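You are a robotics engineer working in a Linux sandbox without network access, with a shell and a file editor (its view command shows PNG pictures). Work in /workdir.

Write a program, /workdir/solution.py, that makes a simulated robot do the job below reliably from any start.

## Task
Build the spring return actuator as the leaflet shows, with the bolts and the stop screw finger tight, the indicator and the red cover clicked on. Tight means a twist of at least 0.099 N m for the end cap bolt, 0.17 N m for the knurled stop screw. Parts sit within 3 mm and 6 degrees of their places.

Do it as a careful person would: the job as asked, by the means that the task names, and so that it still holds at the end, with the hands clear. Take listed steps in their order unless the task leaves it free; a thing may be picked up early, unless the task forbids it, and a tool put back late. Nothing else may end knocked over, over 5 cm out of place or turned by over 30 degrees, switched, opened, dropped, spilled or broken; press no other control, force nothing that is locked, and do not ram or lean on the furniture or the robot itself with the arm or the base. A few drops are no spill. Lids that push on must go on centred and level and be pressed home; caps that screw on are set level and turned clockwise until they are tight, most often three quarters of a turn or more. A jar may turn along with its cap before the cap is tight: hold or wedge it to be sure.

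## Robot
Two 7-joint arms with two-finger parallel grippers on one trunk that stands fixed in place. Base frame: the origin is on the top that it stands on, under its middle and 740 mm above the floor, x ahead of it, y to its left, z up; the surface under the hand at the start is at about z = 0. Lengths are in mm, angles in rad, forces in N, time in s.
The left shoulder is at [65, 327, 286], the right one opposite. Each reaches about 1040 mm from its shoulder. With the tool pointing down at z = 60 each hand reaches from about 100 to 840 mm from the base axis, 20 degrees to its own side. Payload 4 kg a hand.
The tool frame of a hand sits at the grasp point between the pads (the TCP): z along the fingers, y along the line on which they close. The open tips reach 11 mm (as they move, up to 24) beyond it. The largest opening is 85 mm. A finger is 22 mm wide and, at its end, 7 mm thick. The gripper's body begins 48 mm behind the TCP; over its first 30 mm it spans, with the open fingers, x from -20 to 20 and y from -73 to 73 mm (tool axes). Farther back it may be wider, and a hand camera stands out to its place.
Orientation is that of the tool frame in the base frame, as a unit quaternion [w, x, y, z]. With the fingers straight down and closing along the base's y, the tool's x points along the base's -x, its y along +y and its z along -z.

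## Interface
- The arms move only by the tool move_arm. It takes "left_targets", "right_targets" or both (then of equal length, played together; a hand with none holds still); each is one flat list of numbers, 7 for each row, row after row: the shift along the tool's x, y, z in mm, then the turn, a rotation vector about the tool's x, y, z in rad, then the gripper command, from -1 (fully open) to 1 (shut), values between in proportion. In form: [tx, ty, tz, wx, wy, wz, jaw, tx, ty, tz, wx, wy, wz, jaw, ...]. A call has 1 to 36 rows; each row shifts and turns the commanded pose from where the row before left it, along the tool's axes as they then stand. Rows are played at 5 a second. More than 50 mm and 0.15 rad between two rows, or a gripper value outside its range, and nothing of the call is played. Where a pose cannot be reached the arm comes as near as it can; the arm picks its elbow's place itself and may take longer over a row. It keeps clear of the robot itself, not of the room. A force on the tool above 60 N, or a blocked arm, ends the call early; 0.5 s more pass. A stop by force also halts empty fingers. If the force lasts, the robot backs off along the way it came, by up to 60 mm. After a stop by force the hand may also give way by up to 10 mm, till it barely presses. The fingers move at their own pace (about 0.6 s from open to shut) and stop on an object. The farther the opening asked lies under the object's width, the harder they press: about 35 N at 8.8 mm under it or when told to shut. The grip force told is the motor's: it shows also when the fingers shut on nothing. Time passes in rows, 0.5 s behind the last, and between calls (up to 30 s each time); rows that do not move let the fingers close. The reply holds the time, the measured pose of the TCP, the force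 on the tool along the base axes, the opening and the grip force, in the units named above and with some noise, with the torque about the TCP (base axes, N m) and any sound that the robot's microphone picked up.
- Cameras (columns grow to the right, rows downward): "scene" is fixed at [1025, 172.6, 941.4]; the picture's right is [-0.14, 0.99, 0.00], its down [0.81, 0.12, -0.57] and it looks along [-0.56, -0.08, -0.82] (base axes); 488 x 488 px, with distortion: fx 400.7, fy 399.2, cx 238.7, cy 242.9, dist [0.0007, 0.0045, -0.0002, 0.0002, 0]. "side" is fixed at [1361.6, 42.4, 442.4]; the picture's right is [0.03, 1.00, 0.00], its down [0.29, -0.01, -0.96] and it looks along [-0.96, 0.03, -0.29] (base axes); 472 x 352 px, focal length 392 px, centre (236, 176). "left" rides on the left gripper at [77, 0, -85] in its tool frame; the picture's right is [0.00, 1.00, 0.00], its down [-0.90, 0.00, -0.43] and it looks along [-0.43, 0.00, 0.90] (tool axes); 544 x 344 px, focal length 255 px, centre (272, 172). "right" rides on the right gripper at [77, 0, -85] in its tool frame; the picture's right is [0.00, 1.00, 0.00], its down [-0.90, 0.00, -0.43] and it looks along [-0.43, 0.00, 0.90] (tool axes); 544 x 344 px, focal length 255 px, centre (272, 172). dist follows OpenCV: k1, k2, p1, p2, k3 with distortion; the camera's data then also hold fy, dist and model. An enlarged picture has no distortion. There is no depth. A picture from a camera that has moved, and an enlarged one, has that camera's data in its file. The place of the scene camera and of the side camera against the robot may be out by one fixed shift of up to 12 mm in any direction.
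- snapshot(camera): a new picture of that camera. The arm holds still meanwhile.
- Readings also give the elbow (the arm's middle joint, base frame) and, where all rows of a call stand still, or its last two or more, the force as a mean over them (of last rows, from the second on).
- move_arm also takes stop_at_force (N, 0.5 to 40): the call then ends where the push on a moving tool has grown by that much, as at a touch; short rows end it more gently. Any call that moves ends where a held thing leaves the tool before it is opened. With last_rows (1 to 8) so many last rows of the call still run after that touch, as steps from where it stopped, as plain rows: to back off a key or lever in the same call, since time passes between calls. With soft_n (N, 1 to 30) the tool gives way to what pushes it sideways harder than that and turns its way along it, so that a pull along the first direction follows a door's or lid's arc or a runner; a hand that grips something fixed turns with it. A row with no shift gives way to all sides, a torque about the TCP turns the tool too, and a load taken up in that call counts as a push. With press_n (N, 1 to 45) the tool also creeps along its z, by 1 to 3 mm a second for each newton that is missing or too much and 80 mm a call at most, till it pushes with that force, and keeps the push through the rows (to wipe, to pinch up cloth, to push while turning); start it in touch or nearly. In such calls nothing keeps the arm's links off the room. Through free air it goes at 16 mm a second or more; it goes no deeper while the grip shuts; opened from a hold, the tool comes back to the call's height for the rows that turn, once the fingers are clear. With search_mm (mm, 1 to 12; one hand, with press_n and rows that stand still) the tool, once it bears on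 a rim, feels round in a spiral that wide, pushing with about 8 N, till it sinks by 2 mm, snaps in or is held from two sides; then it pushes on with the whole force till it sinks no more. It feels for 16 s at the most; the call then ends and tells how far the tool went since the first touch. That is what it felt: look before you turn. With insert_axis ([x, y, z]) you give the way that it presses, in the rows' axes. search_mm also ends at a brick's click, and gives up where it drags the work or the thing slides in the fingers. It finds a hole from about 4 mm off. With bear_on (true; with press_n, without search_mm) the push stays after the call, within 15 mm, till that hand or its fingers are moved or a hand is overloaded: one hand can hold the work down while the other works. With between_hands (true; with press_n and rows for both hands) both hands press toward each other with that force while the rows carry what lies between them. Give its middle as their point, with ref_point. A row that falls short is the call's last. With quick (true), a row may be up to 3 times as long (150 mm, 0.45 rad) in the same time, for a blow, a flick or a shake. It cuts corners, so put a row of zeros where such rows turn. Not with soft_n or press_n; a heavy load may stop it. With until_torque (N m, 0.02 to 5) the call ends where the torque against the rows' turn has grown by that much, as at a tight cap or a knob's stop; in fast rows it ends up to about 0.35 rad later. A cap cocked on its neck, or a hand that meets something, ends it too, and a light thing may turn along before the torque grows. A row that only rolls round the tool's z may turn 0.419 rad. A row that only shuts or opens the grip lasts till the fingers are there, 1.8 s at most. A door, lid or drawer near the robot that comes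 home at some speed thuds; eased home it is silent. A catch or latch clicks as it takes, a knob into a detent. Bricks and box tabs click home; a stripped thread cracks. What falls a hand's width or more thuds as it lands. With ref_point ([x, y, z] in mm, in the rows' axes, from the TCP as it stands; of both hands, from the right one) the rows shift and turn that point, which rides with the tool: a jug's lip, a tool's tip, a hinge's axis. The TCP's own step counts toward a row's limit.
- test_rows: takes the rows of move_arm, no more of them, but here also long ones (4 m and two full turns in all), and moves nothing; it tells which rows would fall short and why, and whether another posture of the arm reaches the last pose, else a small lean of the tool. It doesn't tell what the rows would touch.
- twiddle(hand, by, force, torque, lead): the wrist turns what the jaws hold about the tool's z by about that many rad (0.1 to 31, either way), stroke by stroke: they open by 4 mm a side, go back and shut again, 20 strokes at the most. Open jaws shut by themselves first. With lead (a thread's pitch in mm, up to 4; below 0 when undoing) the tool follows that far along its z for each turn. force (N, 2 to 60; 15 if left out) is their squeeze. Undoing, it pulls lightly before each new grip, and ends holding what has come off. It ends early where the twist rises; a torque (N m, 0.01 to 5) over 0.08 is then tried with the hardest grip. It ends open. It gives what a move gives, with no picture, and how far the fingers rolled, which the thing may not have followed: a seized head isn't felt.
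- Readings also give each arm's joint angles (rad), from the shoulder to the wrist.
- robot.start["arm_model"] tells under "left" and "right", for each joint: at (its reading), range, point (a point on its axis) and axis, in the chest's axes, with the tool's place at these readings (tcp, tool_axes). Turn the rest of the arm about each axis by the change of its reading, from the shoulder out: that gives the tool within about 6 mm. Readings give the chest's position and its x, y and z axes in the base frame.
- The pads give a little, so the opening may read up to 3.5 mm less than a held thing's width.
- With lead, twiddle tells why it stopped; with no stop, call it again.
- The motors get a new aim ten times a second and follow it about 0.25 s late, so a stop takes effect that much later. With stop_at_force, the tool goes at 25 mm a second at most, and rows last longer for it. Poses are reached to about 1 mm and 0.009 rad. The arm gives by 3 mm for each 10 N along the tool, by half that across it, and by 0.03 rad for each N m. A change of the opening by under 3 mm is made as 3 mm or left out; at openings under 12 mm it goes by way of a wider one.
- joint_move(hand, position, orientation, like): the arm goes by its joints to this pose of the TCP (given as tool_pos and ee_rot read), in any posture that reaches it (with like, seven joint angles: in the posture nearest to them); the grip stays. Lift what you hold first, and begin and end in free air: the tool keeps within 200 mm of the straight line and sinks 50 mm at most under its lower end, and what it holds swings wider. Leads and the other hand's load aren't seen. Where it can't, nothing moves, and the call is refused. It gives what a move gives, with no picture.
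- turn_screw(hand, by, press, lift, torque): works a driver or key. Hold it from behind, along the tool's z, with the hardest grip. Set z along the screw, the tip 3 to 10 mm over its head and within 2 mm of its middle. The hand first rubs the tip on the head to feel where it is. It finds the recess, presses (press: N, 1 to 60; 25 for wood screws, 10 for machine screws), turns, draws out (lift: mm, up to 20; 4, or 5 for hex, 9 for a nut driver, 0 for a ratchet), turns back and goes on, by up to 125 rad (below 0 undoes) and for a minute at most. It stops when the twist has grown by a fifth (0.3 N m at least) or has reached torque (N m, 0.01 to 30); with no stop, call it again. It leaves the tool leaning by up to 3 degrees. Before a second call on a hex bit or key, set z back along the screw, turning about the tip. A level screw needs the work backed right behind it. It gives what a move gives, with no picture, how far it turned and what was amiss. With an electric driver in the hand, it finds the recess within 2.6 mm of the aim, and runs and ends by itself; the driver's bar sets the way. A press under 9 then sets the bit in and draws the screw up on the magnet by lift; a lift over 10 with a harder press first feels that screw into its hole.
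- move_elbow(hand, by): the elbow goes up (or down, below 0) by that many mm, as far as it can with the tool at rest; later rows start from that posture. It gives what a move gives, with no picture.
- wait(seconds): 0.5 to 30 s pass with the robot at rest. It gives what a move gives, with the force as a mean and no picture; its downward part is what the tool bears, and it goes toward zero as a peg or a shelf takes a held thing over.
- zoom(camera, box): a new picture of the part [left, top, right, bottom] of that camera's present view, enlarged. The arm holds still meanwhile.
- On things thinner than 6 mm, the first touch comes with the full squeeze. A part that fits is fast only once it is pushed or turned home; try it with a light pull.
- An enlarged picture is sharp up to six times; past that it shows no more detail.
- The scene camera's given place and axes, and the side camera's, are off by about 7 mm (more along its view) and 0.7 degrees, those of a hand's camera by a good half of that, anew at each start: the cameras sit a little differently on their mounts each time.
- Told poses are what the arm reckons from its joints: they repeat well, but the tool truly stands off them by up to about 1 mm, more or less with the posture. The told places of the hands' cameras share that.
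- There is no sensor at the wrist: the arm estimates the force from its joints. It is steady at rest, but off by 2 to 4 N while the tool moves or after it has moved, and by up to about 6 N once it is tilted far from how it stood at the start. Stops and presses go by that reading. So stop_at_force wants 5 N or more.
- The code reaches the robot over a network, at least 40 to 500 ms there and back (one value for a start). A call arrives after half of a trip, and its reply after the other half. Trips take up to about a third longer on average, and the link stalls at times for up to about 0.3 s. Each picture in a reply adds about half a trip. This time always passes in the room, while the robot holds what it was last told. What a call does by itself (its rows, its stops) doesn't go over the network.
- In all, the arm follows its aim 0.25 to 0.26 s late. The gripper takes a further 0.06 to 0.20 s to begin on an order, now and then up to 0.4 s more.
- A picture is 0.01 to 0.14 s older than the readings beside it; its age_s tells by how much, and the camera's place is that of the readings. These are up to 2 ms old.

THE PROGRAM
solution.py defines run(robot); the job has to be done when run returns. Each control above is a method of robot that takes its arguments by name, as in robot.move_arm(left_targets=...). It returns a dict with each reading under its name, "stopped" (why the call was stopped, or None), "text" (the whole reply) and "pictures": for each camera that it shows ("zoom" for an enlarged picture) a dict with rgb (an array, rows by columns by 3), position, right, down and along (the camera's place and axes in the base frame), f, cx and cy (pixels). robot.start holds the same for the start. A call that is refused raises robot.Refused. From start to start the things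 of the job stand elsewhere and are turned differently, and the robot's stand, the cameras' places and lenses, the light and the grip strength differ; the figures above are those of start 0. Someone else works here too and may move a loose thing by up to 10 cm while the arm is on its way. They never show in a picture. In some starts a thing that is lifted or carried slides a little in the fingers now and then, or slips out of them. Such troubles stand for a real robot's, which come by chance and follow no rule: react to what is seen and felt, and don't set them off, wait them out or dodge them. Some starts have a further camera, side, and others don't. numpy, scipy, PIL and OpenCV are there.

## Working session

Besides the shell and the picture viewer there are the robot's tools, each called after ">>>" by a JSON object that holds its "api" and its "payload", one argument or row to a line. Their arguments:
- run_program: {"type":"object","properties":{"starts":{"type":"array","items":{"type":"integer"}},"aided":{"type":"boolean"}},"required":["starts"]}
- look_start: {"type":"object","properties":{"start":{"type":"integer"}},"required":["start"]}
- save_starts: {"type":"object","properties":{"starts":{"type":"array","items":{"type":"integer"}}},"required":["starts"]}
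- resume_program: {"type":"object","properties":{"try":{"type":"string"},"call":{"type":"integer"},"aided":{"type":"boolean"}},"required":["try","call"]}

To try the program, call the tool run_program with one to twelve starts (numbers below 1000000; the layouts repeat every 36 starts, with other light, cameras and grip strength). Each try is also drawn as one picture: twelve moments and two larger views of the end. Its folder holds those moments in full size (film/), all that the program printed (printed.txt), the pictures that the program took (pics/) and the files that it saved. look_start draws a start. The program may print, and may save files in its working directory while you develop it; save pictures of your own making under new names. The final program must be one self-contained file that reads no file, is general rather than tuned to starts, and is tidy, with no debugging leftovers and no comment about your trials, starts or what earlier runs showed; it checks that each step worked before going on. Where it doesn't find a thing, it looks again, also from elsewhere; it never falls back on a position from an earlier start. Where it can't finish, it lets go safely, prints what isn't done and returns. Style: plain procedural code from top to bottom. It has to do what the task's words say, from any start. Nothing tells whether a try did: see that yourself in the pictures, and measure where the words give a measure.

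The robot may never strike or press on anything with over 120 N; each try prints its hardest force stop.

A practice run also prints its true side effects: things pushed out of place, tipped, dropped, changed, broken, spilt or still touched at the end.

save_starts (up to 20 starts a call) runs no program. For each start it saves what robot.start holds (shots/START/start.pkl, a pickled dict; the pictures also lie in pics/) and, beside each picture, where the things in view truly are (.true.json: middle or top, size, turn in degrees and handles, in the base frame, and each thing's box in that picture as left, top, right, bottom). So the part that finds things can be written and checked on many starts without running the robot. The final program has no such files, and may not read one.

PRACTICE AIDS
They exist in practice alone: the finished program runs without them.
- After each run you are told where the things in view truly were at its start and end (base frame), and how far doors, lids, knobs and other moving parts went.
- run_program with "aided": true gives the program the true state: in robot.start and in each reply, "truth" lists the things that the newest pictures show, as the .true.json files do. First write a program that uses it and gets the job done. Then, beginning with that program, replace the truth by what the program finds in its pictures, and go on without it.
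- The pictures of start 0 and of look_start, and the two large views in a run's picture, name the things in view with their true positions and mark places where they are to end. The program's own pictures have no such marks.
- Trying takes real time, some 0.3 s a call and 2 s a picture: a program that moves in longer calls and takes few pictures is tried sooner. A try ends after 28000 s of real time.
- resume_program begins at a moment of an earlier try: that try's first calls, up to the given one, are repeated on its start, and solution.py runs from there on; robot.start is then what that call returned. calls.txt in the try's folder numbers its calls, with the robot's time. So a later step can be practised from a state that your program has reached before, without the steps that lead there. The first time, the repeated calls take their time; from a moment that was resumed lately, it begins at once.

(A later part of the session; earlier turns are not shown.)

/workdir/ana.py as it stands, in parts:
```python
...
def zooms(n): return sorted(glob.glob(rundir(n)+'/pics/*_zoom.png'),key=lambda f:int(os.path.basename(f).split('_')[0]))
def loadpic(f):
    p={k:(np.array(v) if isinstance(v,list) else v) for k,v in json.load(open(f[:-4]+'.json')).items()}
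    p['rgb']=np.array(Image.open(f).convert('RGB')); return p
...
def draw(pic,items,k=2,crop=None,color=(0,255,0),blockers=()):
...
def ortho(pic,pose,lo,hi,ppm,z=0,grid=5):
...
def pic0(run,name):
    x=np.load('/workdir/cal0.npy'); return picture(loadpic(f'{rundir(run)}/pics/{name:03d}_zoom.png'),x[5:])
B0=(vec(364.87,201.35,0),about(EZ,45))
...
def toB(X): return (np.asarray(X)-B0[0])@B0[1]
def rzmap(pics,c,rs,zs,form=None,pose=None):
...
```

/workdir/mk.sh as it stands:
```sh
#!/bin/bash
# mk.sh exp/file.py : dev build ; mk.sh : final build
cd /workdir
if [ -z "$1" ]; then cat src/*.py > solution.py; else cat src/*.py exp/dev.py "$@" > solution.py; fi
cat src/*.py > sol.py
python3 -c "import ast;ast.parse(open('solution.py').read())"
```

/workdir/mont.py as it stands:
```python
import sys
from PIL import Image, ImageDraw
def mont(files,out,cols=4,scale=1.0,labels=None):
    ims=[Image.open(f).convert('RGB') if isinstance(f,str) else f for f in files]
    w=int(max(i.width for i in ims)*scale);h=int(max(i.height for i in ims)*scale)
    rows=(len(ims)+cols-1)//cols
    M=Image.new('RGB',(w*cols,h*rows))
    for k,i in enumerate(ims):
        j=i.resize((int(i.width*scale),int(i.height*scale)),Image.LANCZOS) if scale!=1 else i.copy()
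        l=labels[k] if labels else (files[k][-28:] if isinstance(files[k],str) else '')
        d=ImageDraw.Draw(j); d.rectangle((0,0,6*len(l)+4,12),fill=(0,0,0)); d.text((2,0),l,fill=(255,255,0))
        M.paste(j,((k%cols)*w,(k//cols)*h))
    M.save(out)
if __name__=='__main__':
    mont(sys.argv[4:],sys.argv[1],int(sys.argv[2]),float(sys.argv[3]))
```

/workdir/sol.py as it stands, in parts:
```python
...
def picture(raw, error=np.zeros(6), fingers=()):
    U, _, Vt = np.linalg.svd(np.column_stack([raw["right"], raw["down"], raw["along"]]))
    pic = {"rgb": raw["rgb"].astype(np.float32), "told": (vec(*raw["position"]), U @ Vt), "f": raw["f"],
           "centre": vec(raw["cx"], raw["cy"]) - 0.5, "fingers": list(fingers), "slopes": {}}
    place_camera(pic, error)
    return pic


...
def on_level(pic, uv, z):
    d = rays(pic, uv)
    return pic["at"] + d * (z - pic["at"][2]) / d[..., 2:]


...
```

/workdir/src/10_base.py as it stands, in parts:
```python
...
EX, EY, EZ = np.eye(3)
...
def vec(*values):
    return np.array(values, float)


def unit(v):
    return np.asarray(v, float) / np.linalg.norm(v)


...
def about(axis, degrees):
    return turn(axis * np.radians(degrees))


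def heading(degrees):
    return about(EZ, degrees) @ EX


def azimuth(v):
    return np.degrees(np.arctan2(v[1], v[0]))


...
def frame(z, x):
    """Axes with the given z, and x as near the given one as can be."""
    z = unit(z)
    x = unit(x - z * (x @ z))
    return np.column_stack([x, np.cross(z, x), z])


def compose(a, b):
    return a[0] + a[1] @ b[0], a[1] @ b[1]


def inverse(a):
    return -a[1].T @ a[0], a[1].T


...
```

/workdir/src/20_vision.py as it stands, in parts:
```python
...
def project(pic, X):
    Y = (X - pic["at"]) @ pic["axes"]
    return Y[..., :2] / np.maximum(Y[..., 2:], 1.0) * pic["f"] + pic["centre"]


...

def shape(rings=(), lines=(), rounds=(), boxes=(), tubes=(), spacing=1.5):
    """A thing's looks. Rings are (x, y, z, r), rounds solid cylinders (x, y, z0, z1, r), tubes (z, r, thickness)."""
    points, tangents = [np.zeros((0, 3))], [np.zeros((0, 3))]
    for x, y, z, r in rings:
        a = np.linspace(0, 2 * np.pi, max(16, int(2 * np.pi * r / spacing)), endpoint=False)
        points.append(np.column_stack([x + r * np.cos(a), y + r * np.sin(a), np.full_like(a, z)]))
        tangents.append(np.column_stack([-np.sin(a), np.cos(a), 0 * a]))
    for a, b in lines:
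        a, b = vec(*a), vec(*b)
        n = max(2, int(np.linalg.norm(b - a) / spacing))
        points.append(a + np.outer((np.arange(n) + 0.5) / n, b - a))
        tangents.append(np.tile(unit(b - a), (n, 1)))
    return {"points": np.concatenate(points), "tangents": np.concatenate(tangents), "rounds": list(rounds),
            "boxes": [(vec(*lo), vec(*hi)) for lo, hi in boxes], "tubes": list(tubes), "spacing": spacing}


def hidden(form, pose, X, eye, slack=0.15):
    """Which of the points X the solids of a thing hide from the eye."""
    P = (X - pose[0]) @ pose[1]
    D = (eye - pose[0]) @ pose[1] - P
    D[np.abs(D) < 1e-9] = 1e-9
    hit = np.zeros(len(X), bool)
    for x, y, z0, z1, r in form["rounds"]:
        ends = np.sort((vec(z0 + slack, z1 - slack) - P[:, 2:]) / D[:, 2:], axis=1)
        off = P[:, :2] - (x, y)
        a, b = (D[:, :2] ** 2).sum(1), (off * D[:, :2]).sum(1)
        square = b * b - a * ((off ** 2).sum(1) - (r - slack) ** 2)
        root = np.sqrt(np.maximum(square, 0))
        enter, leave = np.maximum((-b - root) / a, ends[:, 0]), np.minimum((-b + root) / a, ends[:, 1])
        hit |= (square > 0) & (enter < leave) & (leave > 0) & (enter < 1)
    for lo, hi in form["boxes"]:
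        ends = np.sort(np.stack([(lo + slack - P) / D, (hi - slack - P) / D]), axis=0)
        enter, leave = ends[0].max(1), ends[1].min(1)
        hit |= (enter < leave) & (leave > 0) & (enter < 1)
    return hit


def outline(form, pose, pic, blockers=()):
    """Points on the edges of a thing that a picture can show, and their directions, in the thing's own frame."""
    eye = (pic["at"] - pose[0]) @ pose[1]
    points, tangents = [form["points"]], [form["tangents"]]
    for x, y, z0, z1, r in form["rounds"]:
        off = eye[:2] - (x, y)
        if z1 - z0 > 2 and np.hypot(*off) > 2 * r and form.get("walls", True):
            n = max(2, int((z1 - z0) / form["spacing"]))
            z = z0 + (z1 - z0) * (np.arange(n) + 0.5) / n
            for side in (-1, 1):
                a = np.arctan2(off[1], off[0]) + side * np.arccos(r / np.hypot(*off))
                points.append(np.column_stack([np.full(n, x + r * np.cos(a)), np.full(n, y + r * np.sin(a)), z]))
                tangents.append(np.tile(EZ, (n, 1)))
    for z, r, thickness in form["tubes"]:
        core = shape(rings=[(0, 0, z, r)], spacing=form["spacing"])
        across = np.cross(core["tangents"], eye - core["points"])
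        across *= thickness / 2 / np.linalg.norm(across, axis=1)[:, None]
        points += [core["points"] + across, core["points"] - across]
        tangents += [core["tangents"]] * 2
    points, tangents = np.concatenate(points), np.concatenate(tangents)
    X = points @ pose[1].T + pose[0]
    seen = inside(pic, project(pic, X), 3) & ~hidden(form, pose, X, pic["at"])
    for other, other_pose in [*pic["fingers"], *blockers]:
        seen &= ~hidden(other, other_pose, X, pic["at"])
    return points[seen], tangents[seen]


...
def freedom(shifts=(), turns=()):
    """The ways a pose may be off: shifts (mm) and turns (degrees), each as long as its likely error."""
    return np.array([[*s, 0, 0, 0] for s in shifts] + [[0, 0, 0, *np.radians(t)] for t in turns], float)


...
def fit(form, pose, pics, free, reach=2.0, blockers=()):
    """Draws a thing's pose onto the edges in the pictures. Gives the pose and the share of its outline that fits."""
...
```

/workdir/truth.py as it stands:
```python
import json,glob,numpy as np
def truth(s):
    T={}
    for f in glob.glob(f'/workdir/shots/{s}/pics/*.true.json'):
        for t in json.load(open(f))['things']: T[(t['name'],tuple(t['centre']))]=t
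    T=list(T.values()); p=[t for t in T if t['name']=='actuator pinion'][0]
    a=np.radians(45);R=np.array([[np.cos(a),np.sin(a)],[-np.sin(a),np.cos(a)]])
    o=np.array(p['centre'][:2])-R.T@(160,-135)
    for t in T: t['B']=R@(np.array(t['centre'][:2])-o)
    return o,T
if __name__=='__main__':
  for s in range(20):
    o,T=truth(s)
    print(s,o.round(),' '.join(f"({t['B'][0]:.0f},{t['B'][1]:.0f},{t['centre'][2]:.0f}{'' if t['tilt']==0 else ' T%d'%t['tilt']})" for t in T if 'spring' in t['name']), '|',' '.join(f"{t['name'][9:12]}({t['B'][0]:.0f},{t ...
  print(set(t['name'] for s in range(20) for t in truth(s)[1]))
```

View /workdir/v/a.png

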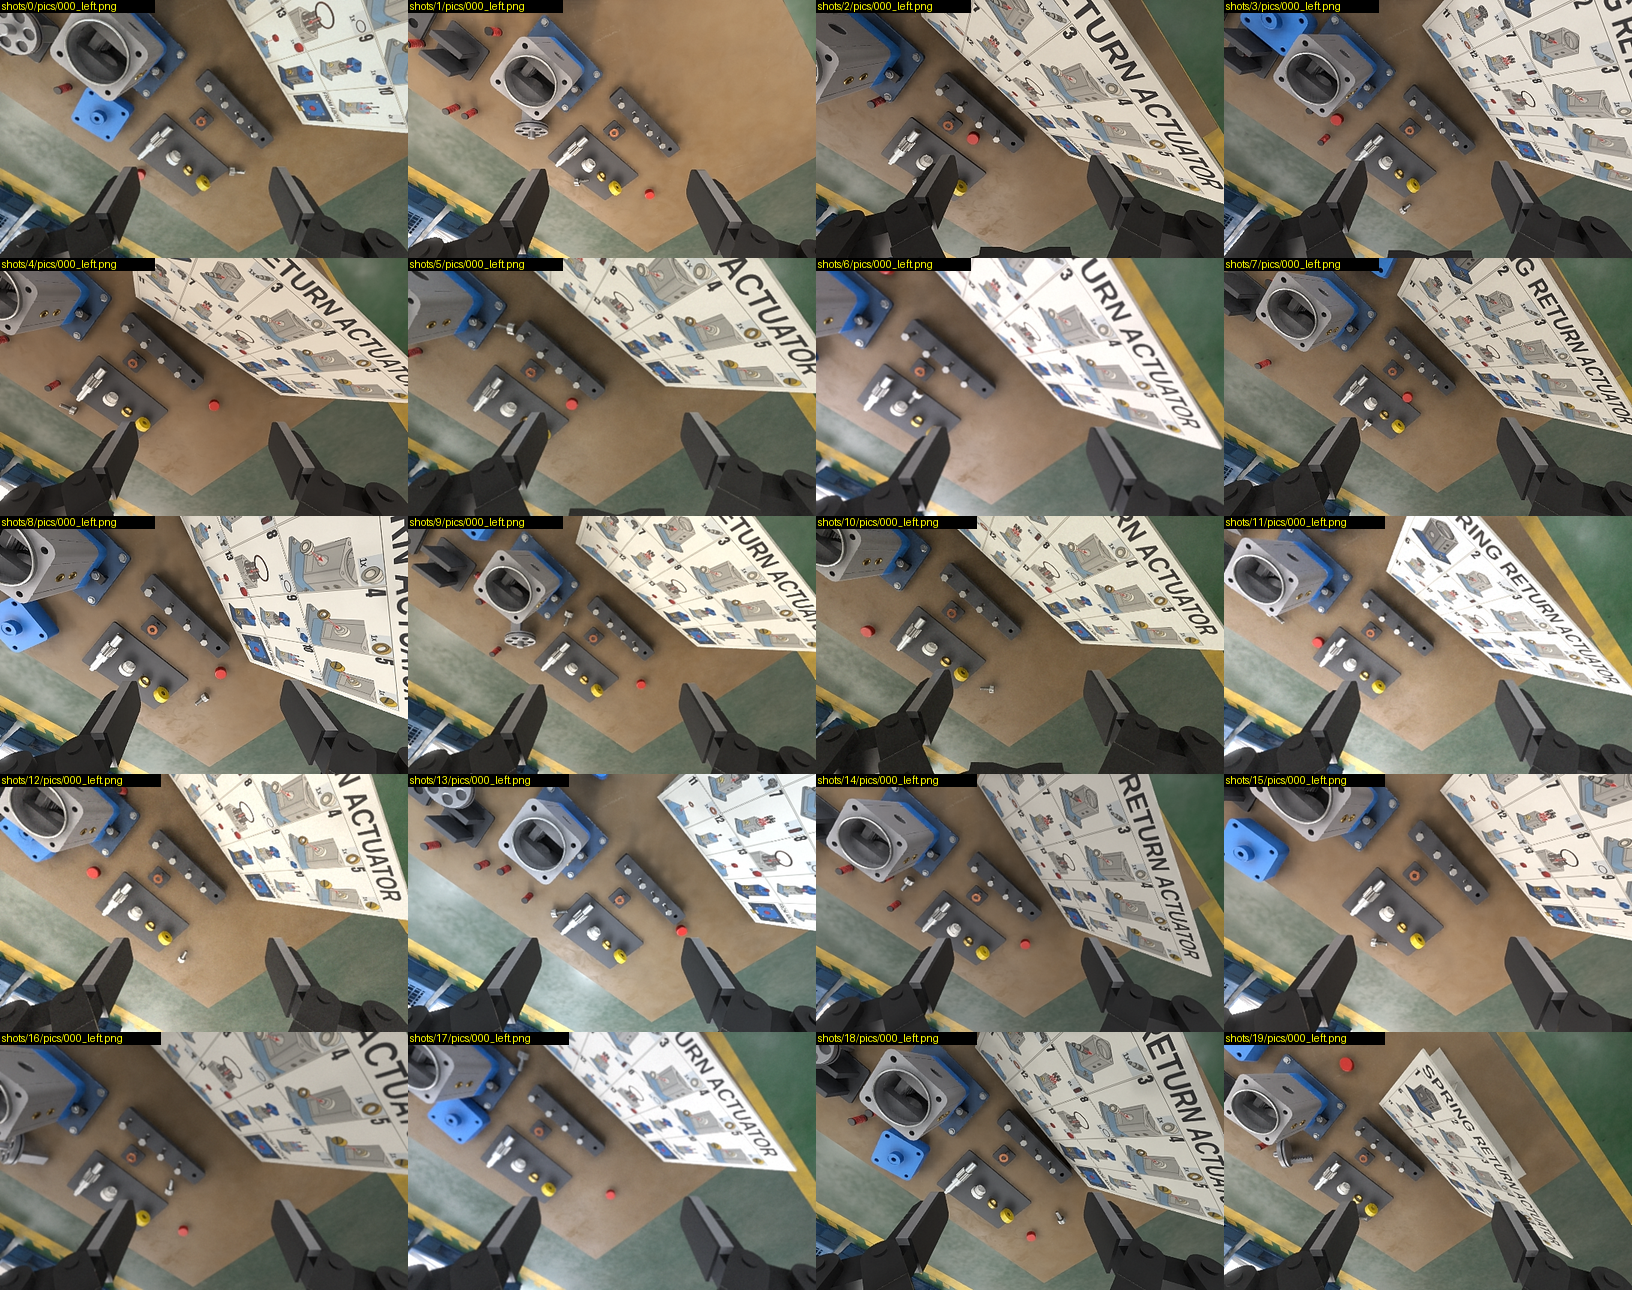

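```bash
cd /workdir
python3 -c "
from ana import *
for r in (4,5): 
  for f in zooms(r):
    p=picture(loadpic(f)); print(r,f[-12:-9],toB(p['at']).round(0),toB(on_level(p,p['centre'],0)).round(0)[:2],round(p['f']/254.8,1))
a=ortho(pic0(7,41),B0,(-120,-120),(400,110),3,z=8,grid=10); b=ortho(pic0(7,43),B0,(-120,-220),(400,110),3,z=6,grid=10)
m=Image.new('RGB',(1560,1680)); m.paste(a,(0,0)); m.paste(b,(0,690)); m.save('v/a.png')
"
```

```text
4 003 [-16.  31. 388.] [11.  5.] 2.0
4 006 [-22.  15. 389.] [15. 13.] 2.0
4 008 [-17.   0. 388.] [11. 28.] 2.0
4 010 [  1.  -7. 388.] [-1. 30.] 2.0
4 013 [ -1. -84. 366.] [ 1. 89.] 2.0
4 015 [  -0. -148.  320.] [  2. 175.] 2.0
4 017 [   0. -235.  212.] [  1. 138.] 2.0
4 018 [   0. -235.  212.] [  1. 137.] 5.0
4 022 [ 160. -135.  247.] [ 161. -133.] 3.2
4 024 [ 218. -130.  251.] [ 218. -128.] 6.0
4 026 [ 270. -136.  251.] [ 271. -136.] 6.0
4 028 [ 324. -137.  253.] [ 324. -134.] 6.0
4 031 [ 324. -277.  203.] [ 324. -116.] 6.0
4 033 [ 271. -284.  194.] [ 270. -118.] 6.0
4 035 [ 218. -277.  197.] [ 219. -109.] 6.0
4 037 [ 160. -285.  193.] [ 161. -120.] 3.2
4 041 [ 158. -134.  247.] [ 160. -134.] 3.2
4 043 [ 217. -129.  252.] [ 219. -128.] 6.0
4 045 [ 268. -134.  250.] [ 271. -134.] 6.0
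4 048 [ 283. -134.  251.] [ 287. -134.] 6.0
4 050 [260.   2. 235.] [ 332. -152.] 6.0
4 052 [207.   2. 233.] [ 276. -148.] 6.0
4 055 [155.   9. 234.] [ 224. -142.] 6.0
4 057 [ 96.   2. 230.] [ 166. -147.] 3.2
5 001 [ 592. -817.  442.] [-409.  255.] 15.0
5 002 [ 592. -817.  442.] [-409.  255.] 15.0
5 003 [ 592. -817.  442.] [-409.  255.] 15.0
5 004 [ 592. -817.  442.] [-409.  255.] 15.0
5 005 [ 592. -817.  442.] [-409.  255.] 15.0
5 006 [ 592. -817.  442.] [-409.  255.] 15.0
5 007 [ 592. -817.  442.] [-409.  255.] 15.0
5 008 [ 592. -817.  442.] [-409.  255.] 15.0
5 009 [ 592. -817.  442.] [-409.  255.] 15.0
5 010 [ 592. -817.  442.] [-409.  255.] 15.0
5 014 [197. -17. 244.] [200. -16.] 6.0
5 017 [ 201. -150.  204.] [201.  -7.] 6.0
5 019 [217. -77. 225.] [218.  83.] 2.0
5 021 [194.  52. 279.] [194.  54.] 5.0
5 024 [  33. -156.  264.] [  33. -155.] 2.5
5 026 [  33. -282.  217.] [  32. -134.] 2.5
5 028 [ 141. -230.  234.] [ 142. -227.] 5.0
5 031 [ 141. -337.  199.] [ 141. -227.] 5.0
5 033 [ 350. -131.  234.] [350. -87.] 4.0
5 035 [ 292. -148.  224.] [351. -89.] 4.0
5 039 [-140.  -98.  289.] [-138.  -97.] 3.0
5 041 [-140. -176.  260.] [-140.  -77.] 2.3
5 043 [-129. -181.  258.] [-139.  -76.] 2.3
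5 046 [  45. -114.  242.] [-199.  -92.] 2.3
5 048 [  -8. -218.  214.] [-206. -133.] 5.0
5 050 [  -9. -218.  215.] [-205. -135.] 5.0
5 052 [ -12. -216.  218.] [-204. -135.] 1.5
5 055 [ -71. -152.  230.] [-236.  -83.] 2.3
```

View /workdir/v/a.png

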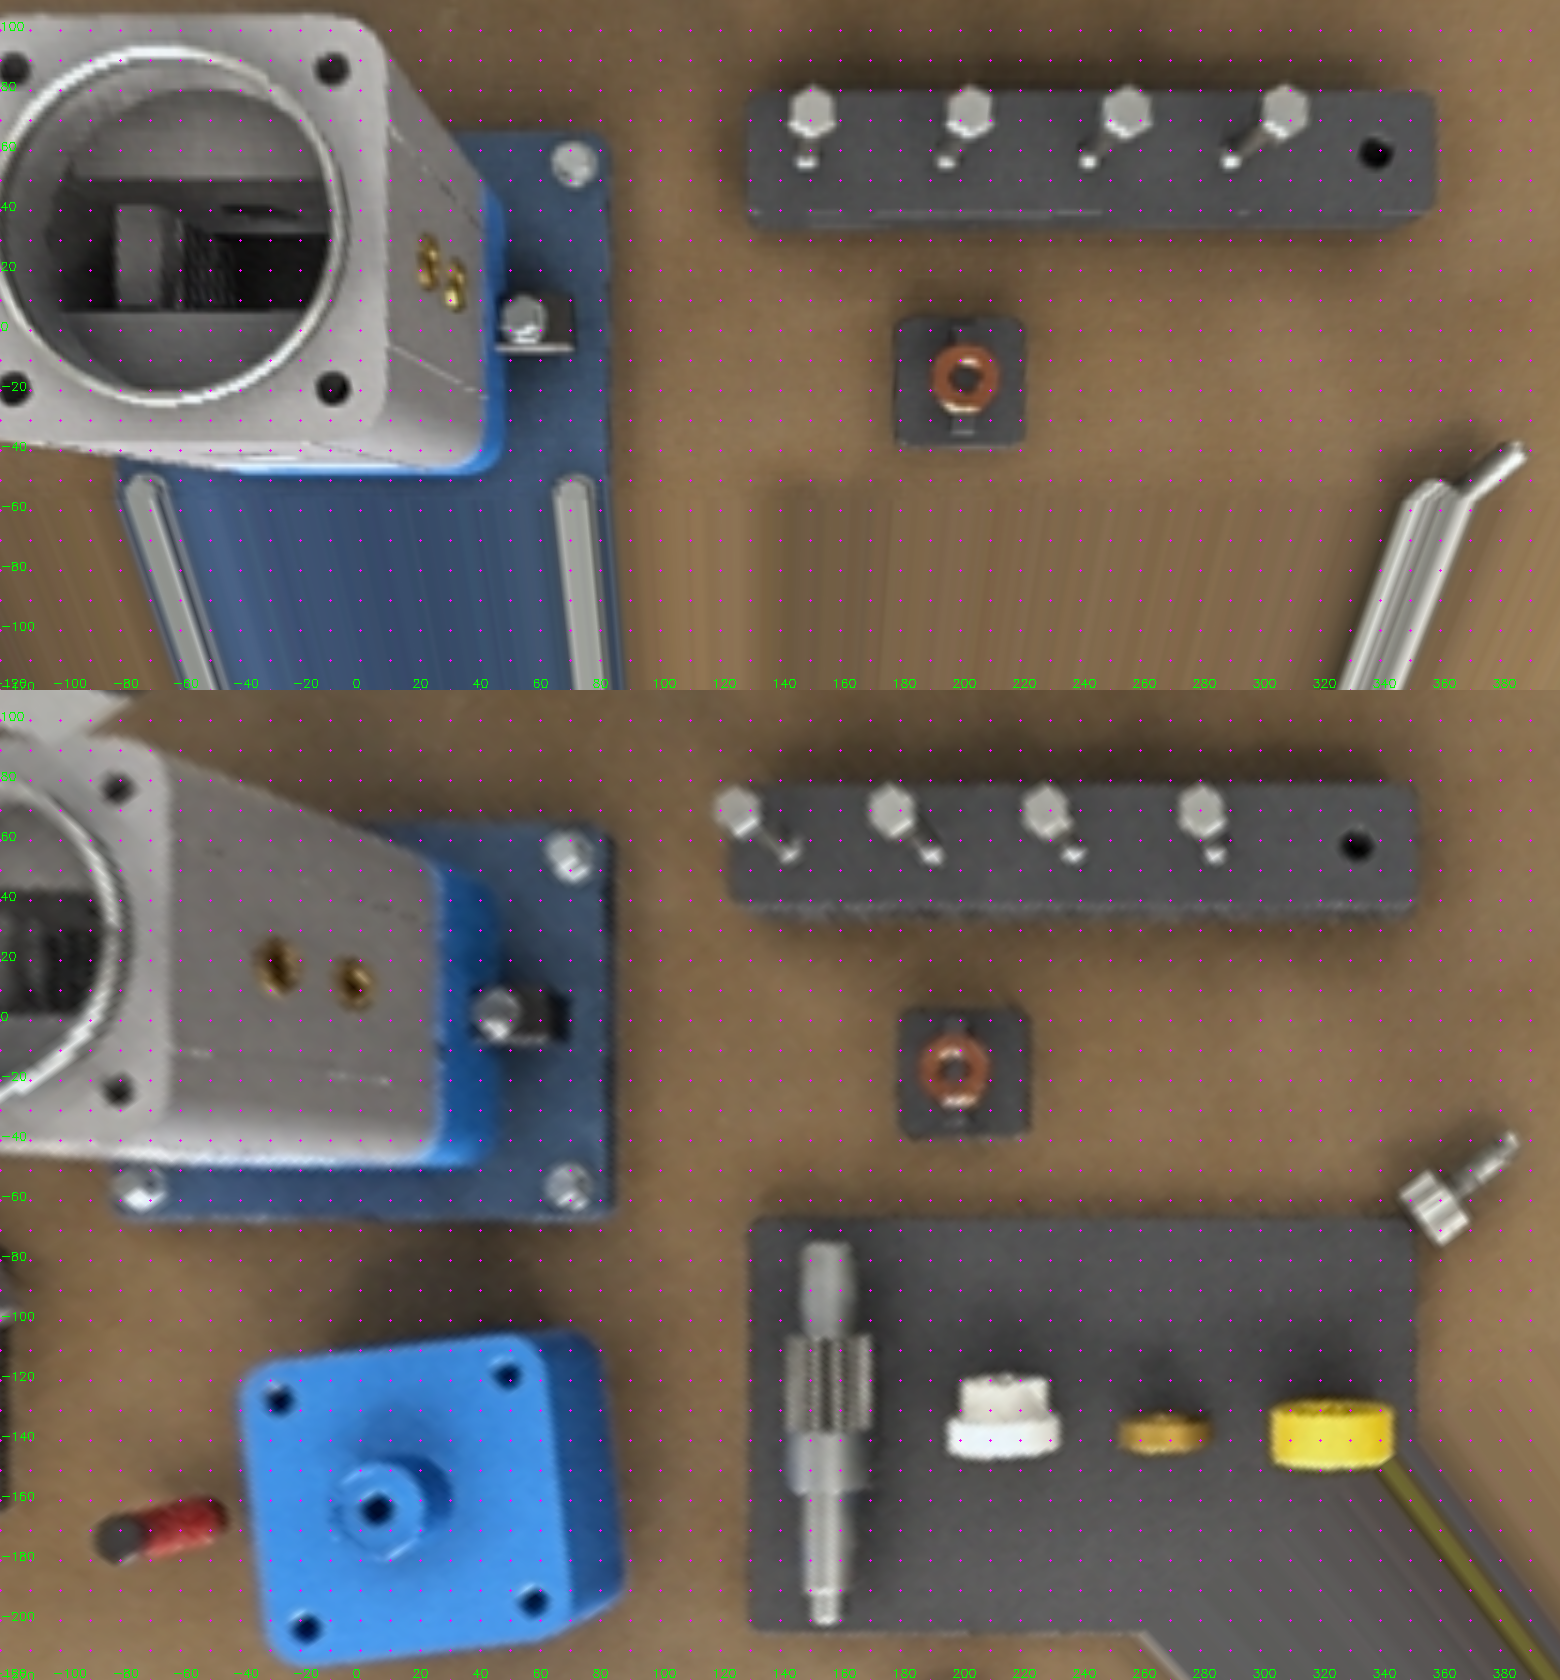

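```bash
cd /workdir; cat > src/20_shapes.py <<'E'

# ---------------------------------------------------------------- shapes

def shape(steps=(), holes=(), boxes=(), rings=(), lines=(), solids=(), tube=None, core=(), bevel=1.2, spacing=1.5):
    """A thing's solids and edges, in its own frame.

    Steps are cylinders (z0, z1, r) on the z axis, holes (x, y, z, r, +1 or -1 as they open up or down), boxes
    (low corner, high corner, corner radius), rings (z, r), and a tube is (r, thickness). Solids are further boxes
    that show no edges. Core points lie inside the thing's coloured bulk.
    """
    circles, lines = [(0, 0, z, r) for z, r in rings], list(lines)
    for z0, z1, r in steps:
        for z, inward in ((z0, 1), (z1, -1)):
            wider = max((other[2] for other in steps if z in other[:2] and other[2] != r), default=0)
            if wider > r + 1:
                circles.append((0, 0, z, r))
            else:
                circles += [(0, 0, z + inward * bevel, r), (0, 0, z, r - bevel)]
    for x, y, z, r, facing in holes:
        circles += [(x, y, z, r + bevel * 0.85), (x, y, z - facing * bevel * 0.85, r)]
    for (x0, y0, z0), (x1, y1, z1), corner in boxes:
        for z in (z0, z1) if z1 - z0 > 12 else (z1,):
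            lines += [((x0 + corner, y, z), (x1 - corner, y, z)) for y in (y0, y1)]
            lines += [((x, y0 + corner, z), (x, y1 - corner, z)) for x in (x0, x1)]
        if corner == 0:
            lines += [((x, y, z0), (x, y, z1)) for x in (x0, x1) for y in (y0, y1)]
    points, tangents = [np.zeros((0, 3))], [np.zeros((0, 3))]
    for x, y, z, r in circles:
        a = np.linspace(0, 2 * np.pi, max(20, int(2 * np.pi * r / spacing)), endpoint=False)
        points.append(np.column_stack([x + r * np.cos(a), y + r * np.sin(a), np.full_like(a, z)]))
        tangents.append(np.column_stack([-np.sin(a), np.cos(a), 0 * a]))
    for a, b in lines:
        a, b = vec(*a), vec(*b)
        n = max(2, int(np.linalg.norm(b - a) / spacing))
        points.append(a + np.outer((np.arange(n) + 0.5) / n, b - a))
        tangents.append(np.tile(unit(b - a), (n, 1)))
    form = {"points": np.concatenate(points), "tangents": np.concatenate(tangents), "steps": list(steps),
            "holes": list(holes), "boxes": [(vec(*box[0]), vec(*box[1])) for box in (*boxes, *solids)],
            "tube": tube, "core": vec(*core), "bevel": bevel, "spacing": spacing}
    form["skin"] = np.concatenate([form["points"], circle(tube[0], 40) if tube else np.zeros((0, 3))])
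    form["size"] = max([np.linalg.norm(form["skin"], axis=1).max() + 3]
                       + [np.linalg.norm(np.maximum(np.abs(lo), np.abs(hi))) for lo, hi in form["boxes"]])
    return form


def circle(r, n, z=0.0, first=0.0):
    return np.array([r * heading(first + 360 * k / n) + z * EZ for k in range(n)])


def box_distance(over):
    """Distance from a box, given by how much a point overshoots it along each axis."""
    return np.linalg.norm(np.maximum(over, 0), axis=-1) + np.minimum(over.max(-1), 0)


def distance(form, pose, X):
    """How far points lie from the solids of a thing (below 0 inside them)."""
    P = (X - pose[0]) @ pose[1]
    out = np.hypot(P[..., 0], P[..., 1])
    gaps = [box_distance(np.stack([out - r, np.abs(P[..., 2] - (z0 + z1) / 2) - (z1 - z0) / 2], -1))
            for z0, z1, r in form["steps"]]
    gaps += [box_distance(np.abs(P - (lo + hi) / 2) - (hi - lo) / 2) for lo, hi in form["boxes"]]
    if form["tube"]:
        gaps.append(np.hypot(out - form["tube"][0], P[..., 2]) - form["tube"][1] / 2)
    return np.min(gaps, axis=0)


def hidden(form, pose, X, eye):
    """Which of the points X the solids of a thing hide from the eye."""
    slack = 0.2 + 0.5 * form["bevel"]
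    P = (X - pose[0]) @ pose[1]
    D = (eye - pose[0]) @ pose[1] - P
    D[np.abs(D) < 1e-9] = 1e-9
    hit = np.zeros(len(X), bool)
    a, b, c = (D[:, :2] ** 2).sum(1), (P[:, :2] * D[:, :2]).sum(1), (P[:, :2] ** 2).sum(1)
    for z0, z1, r in form["steps"]:
        low, high = (z0 + 0.1 - P[:, 2]) / D[:, 2], (z1 - 0.1 - P[:, 2]) / D[:, 2]
        square = b * b - a * (c - (r - 0.1) ** 2)
        root = np.sqrt(np.maximum(square, 0))
        enter = np.maximum((-b - root) / a, np.minimum(low, high))
        leave = np.minimum((-b + root) / a, np.maximum(low, high))
        hit |= (square > 0) & ((np.minimum(leave, 1) - np.maximum(enter, 0)) * np.sqrt(a + D[:, 2] ** 2) > 2 * slack)
    for lo, hi in form["boxes"]:
        low, high = (lo + 0.1 - P) / D, (hi - 0.1 - P) / D
        enter, leave = np.minimum(low, high).max(1), np.maximum(low, high).min(1)
        hit |= (np.minimum(leave, 1) - np.maximum(enter, 0)) * np.linalg.norm(D, axis=1) > 2 * slack
    return hit


def slab(length, width, height, corner=5):
    return (-length / 2, -width / 2, 0), (length / 2, width / 2, height), corner


def shaft(*heights):
    return [(0, 0, z) for z in heights]


# Each part's z points back out of the assembly. The body's x points at the upper rack, its -y out of the side hole.
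BOLT_PLACES = circle(36 * np.sqrt(2), 4, first=45)
POCKETS = circle(25, 6)
HEXAGON = circle(7.5, 6, first=30)
BODY_TOP, SHAFT_HEIGHT = 150.0, 100.0
FORMS = {
    "body": shape(boxes=[((-48, -48, 138), (48, 48, 150), 12)], solids=[((-48, -48, 0), (48, 48, 150))],
                  rings=[(155, 38.2), (155, 39.6)], holes=[(x, y, 150, 4, 1) for x, y, _ in BOLT_PLACES], bevel=0.3),
    "side hole": shape(steps=[(-1, 0, 1)], holes=[(0, 0, 0, 13.3, 1)], bevel=1.0),
    "pinion": shape([(-61, -31, 8.8), (-31, -1, 13), (-1, 18, 12.85), (18, 51, 8.8), (51, 61, 5.7)],
                    core=shaft(-55, -45, -35, 5, 12, 25, 35, 45)),
    "bush": shape([(-11, 0.5, 12.9), (0.5, 11, 16.7)], [(0, 0, 11, 9.1, 1), (0, 0, -11, 9.1, -1)],
                  core=[*circle(13, 6, 6), *circle(11, 6, -5)]),
    "collar": shape([(-4, 4, 14.7)], [(0, 0, 4, 9.1, 1), (0, 0, -4, 9.1, -1)], core=circle(12, 10)),
    "indicator": shape([(-8, 8, 18.7)], [(0, 0, -8, 6, -1)], core=circle(14, 10),
                       lines=[((-17, y, 8.2), (17, y, 8.2)) for y in (-2.75, 2.75)]),
    "piston": shape([(-16, 0, 37.1), (0, 16, 8)], [(x, y, 0, 8.5, 1) for x, y, _ in POCKETS],
                    [((16.6, -12.7, -66), (27, 12.7, -16), 0)], [(-8, 37.1), (-12, 37.1)], bevel=1.0, spacing=2.0,
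                    core=[*circle(30, 6, -2, 30), *circle(14, 3, -2), (0, 0, 12), (22, 0, -35), (22, 0, -55)]),
    "spring": shape([(-19, 19, 7.8)], rings=[(-15.5, 7.8), (15.5, 7.8)], core=shaft(-14, -10, -6, -2, 2, 6, 10),
                    bevel=0.8),
    "seal": shape(tube=(42.6, 4.6), core=circle(42.6, 24), spacing=2.5),
    "end cap": shape([(36, 52, 14.8)], [(0, 0, 52, 11.2, 1), (0, 0, 50.5, 4.8, 1)]
                     + [(x, y, 36, 4.2, 1) for x, y, _ in BOLT_PLACES], [slab(96, 96, 36, 12)],
                     core=[*circle(25, 6, 34), *circle(40, 4, 34)], spacing=2.0),
    "bolt": shape([(-50, 0, 3.6)], solids=[((-6.4, -3.7, 0), (6.4, 3.7, 10)), ((-3, -5.6, 0), (3, 5.6, 10))],
                  lines=[(a + z * EZ, b + z * EZ) for a, b in zip(HEXAGON, np.roll(HEXAGON, 1, 0)) for z in (0, 10)]
                  + [(a, a + 10 * EZ) for a in HEXAGON], core=[*circle(3, 4, 8), (0, 0, 3)], bevel=0.5, spacing=1.2),
    "washer": shape([(-1.5, 1.5, 10.8)], [(0, 0, 1.5, 5.4, 1), (0, 0, -1.5, 5.4, -1)], core=circle(8, 10), bevel=0.3),
    "stop screw": shape([(-28, 0, 5), (0, 12, 11)], core=[*shaft(-24, -16, -8), *circle(6, 5, 6)], bevel=0.8),
    "cover": shape([(0, 15, 14)], core=[*circle(8, 6, 10), (0, 0, 10)], bevel=1.5),
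}
E
python3 - <<'E'
import re
s=open('/workdir/src/20_vision.py').read()
a=s.index('def shape('); b=s.index('def outline(')
s=s[:a]+s[b:]
old=s[s.index('    for x, y, z0, z1, r in form["rounds"]:'):s.index('    points, tangents = np.concatenate(points), np.concatenate(tangents)\n    X = points')]
new='''    for z0, z1, r in form["steps"]:
        if z1 - z0 > 2.5 and np.hypot(*eye[:2]) > 2 * r:
            z = np.linspace(z0 + form["bevel"], z1 - form["bevel"], max(2, int((z1 - z0) / form["spacing"])))
            for side in (-1, 1):
                foot = r * heading(azimuth(eye) + side * np.degrees(np.arccos(r / np.hypot(*eye[:2]))))
                points.append(foot + np.outer(z, EZ))
                tangents.append(np.tile(EZ, (len(z), 1)))
    if form["tube"]:
        middle, along = form["skin"], np.cross(EZ, form["skin"]) / form["tube"][0]
        across = np.cross(along, eye - middle)
        across *= form["tube"][1] / 2 / np.linalg.norm(across, axis=1)[:, None]
        points += [middle + across, middle - across]
        tangents += [along, along]
'''
s=s.replace(old,new)
open('/workdir/src/30_vision.py','w').write(s)
E
rm src/20_vision.py; sed -i 's/circle(tube\[0\], 40)/circle(tube[0], 90)/' src/20_shapes.py; ./mk.sh; cat > t1.py <<'E'
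from ana import *
import time
x=np.load('cal0.npy'); B0=(vec(364.87,201.35,-1),about(EZ,45))
def inB(p,R=np.eye(3)): return compose(B0,(vec(*p),R))
H=frame(-EY,EX)
cases={'pinion':(inB((160,-135,19),H),[(4,22),(4,37),(4,57)]),'bush':(inB((218,-129,23),H),[(4,24),(4,35),(4,55)]),'collar':(inB((270,-135,21),H),[(4,26),(4,33),(4,52)]),
'indicator':(inB((324,-135,25),H),[(4,28),(4,31),(4,50)]),'piston':(inB((-140,-97,75),about(EZ,29)),[(7,15),(7,18),(7,20),(7,23)]),'spring':(inB((-199,-222,19)),[(7,26),(7,20),(7,18)]),
'seal':(inB((-300,21,17)),[(7,31),(7,33)]),'end cap':(inB((33,-155,0),about(EZ,-83)),[(7,13),(5,24),(5,26)]),'bolt':(inB((194,55,54)),[(7,36),(5,19),(5,21)]),'washer':(inB((200,-17,16)),[(7,38),(5,14),(5,17)]),
'cover':(inB((141,-228,0)),[(7,5),(5,28),(5,31)]),'stop screw':(inB((361,-62,9),frame(vec(-.7,-.7,.2),EZ)),[(7,7),(7,10),(5,33)]),'body':(inB((0,0,0)),[(4,3),(4,13),(4,15)])}
ims=[];L=[]
for k,(pose,ps) in cases.items():
    pics=[pic0(*p) for p in ps]; t=time.time()
    fr=freedom([3*EX,3*EY,3*EZ],[6*EX,6*EY,6*EZ])
    q,s=fit(FORMS[k],pose,pics,fr,3.0); d=compose(inverse(B0),q)
    print(k,d[0],'z',d[1][:,2],'x',round(azimuth(d[1][:,0]),1),round(s,2),round(time.time()-t,2),[round(fit(FORMS[k],q,[p],fr*1e-3,0.5)[1],2) for p in pics])
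    for p in pics[:2]:
        uv=project(p,FORMS[k]['skin']@q[1].T+q[0]); c=(uv.min(0)+uv.max(0))/2; r=np.ptp(uv,axis=0).max()/2+8
        im=draw(p,[(FORMS[k],q)],3).crop(tuple(int(3*v) for v in (*(c-r),*(c+r)))).resize((270,270),Image.LANCZOS); ims.append(im); L.append(k)
mont(ims,'v/a.png',6,1,L)
E
python3 t1.py
```

```text
pinion [ 160.07 -134.99   19.21] z [ 0.   -1.    0.01] x 0.0 0.42 0.15 [np.float64(0.39), np.float64(0.46), np.float64(0.41)]
bush [ 217.87 -129.61   23.55] z [ 0.   -1.   -0.01] x 0.2 0.36 0.16 [np.float64(0.33), np.float64(0.38), np.float64(0.38)]
collar [ 270.01 -135.19   20.39] z [-0.   -1.   -0.01] x -0.1 0.45 0.15 [np.float64(0.58), np.float64(0.44), np.float64(0.27)]
indicator [ 323.57 -134.58   25.29] z [ 0.01 -1.   -0.03] x 0.3 0.48 0.15 [np.float64(0.5), np.float64(0.46), np.float64(0.41)]
piston [-139.86  -97.08   76.32] z [-0.  0.  1.] x 28.7 0.66 0.13 [np.float64(0.64), np.float64(0.63), np.float64(0.75), np.float64(0.6)]
spring [-199.52 -222.56   18.64] z [0.   0.02 1.  ] x -0.0 0.75 0.07 [np.float64(0.76), np.float64(0.7), 0.0]
seal [-300.41   20.31   16.85] z [0. 0. 1.] x -0.0 0.93 0.06 [np.float64(0.96), np.float64(0.91)]
end cap [  33.07 -154.23    0.62] z [ 0.   -0.01  1.  ] x -83.4 0.62 0.1 [np.float64(0.73), np.float64(0.62), np.float64(0.48)]
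bolt [193.99  55.69  53.18] z [ 0.01 -0.07  1.  ] x -1.3 0.46 0.11 [np.float64(0.45), np.float64(0.49), np.float64(0.3)]
washer [200.09 -16.49  15.28] z [-0.01 -0.02  1.  ] x -0.0 0.75 0.12 [np.float64(0.8), np.float64(0.68), np.float64(0.77)]
cover [ 141.15 -227.18    0.65] z [0.   0.01 1.  ] x -0.0 0.03 0.12 [np.float64(0.02), np.float64(0.01), np.float64(0.05)]
stop screw [361.32 -59.11   9.97] z [-0.73 -0.66  0.16] x 45.4 0.33 0.1 [np.float64(0.24), np.float64(0.51), np.float64(0.18)]
body [ 0.65 -0.7   0.43] z [-0.  0.  1.] x 0.0 0.7 0.1 [np.float64(0.69), np.float64(0.72), np.float64(0.7)]
```

View /workdir/v/a.png

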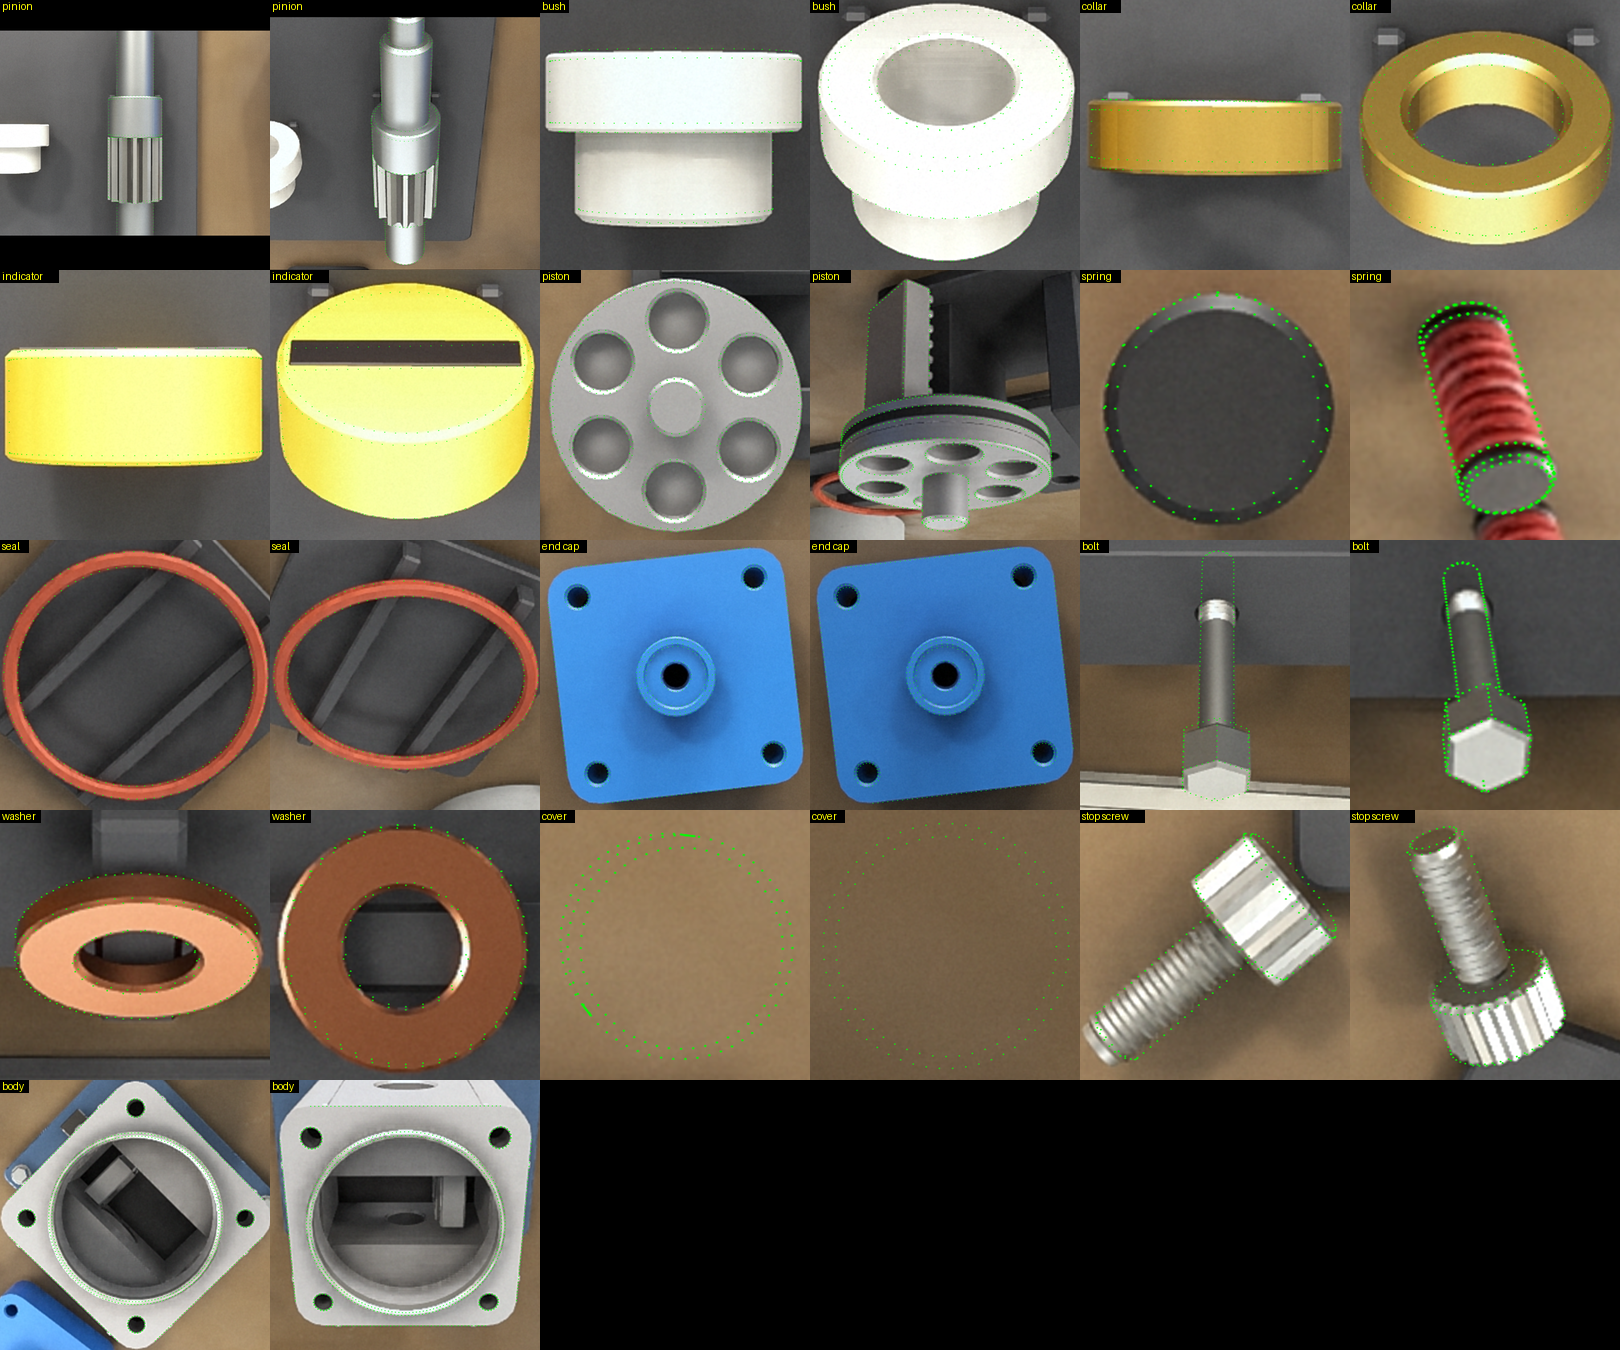

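```bash
cd /workdir; cat > t2.py <<'E'
from ana import *
x=np.load('cal0.npy'); B0=(vec(364.87,201.35,-1),about(EZ,45))
P=[picture(loadpic(f),x[5:]) for f in zooms(6)[:8]+zooms(4)[:6]]
print('lip',rzmap(P,B0[0],np.arange(35,44,.1),np.arange(146,158,.25)))
h=B0[0]+B0[1]@vec(36,36,0)
print('hole',rzmap(P,h,np.arange(2.5,7,.1),np.arange(146,152,.25)))
for p in P:
    q,s=fit(FORMS['body'],B0,[p],freedom([3*EX,3*EY],[2*EZ]),2.0); d=compose(inverse(B0),q); print(d[0],round(azimuth(d[1][:,0]),2),round(s,2),toB(p['at']))
c=pic0(7,5); X=on_level(c,(200,157),15); print(toB(X))
print(rzmap([c,pic0(7,43)],X,np.arange(11,16,.1),np.arange(5,22,.5)))
mont([draw(P[5+8],[(FORMS['body'],B0)],3,(130,30,420,320)),draw(P[1],[(FORMS['body'],B0)],3,(130,30,420,320))],'v/a.png',2,0.95)
E
python3 t2.py
```

```text
lip [(0.95, 37.5, 153.8), (0.86, 38.2, 148.8), (0.74, 39.7, 154.2), (0.65, 35.8, 146.0), (0.36, 43.9, 147.2), (0.34, 43.9, 151.0), (0.34, 42.9, 157.8), (0.33, 43.7, 156.0)]
hole [(0.98, 4.1, 149.0)]
[-0.17 -0.35  0.  ] 0.02 0.63 [ -5.74  15.29 364.61]
[-0.26  0.15  0.  ] 0.11 0.68 [-46.14 -30.2  321.61]
[-0.01  0.26  0.  ] 0.06 0.73 [  -0.23 -100.84  289.8 ]
[ 0.02 -0.19  0.  ] 0.04 0.75 [  0.34   9.77 364.1 ]
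[ 0.02 -0.04  0.  ] 0.06 0.67 [ 55.87 -39.12 315.54]
[-0.21  0.01  0.  ] 0.02 0.63 [  5.43  15.43 334.51]
[-0.18 -0.25  0.  ] 0.07 0.65 [ 54.29  71.56 316.04]
[ 0.03 -0.04  0.  ] 0.53 0.7 [  1.3  -44.17 458.51]
[-0.12  0.36  0.  ] 0.11 0.69 [-19.23  33.83 392.02]
[-0.03  0.38  0.  ] 0.0 0.63 [-26.26  14.91 392.63]
[-0.14 -0.3   0.  ] -0.0 0.72 [-20.09  -3.41 392.29]
[-0.2  -0.11  0.  ] 0.12 0.71 [  1.8  -11.1  391.72]
[0.09 0.11 0.  ] 0.09 0.74 [ -1.02 -89.34 368.65]
[0.03 0.38 0.  ] 0.15 0.72 [   0.33 -154.47  320.17]
[ 194.68 -244.32   15.  ]
[(0.74, 13.9, 14.5), (0.61, 12.3, 16.5)]
```

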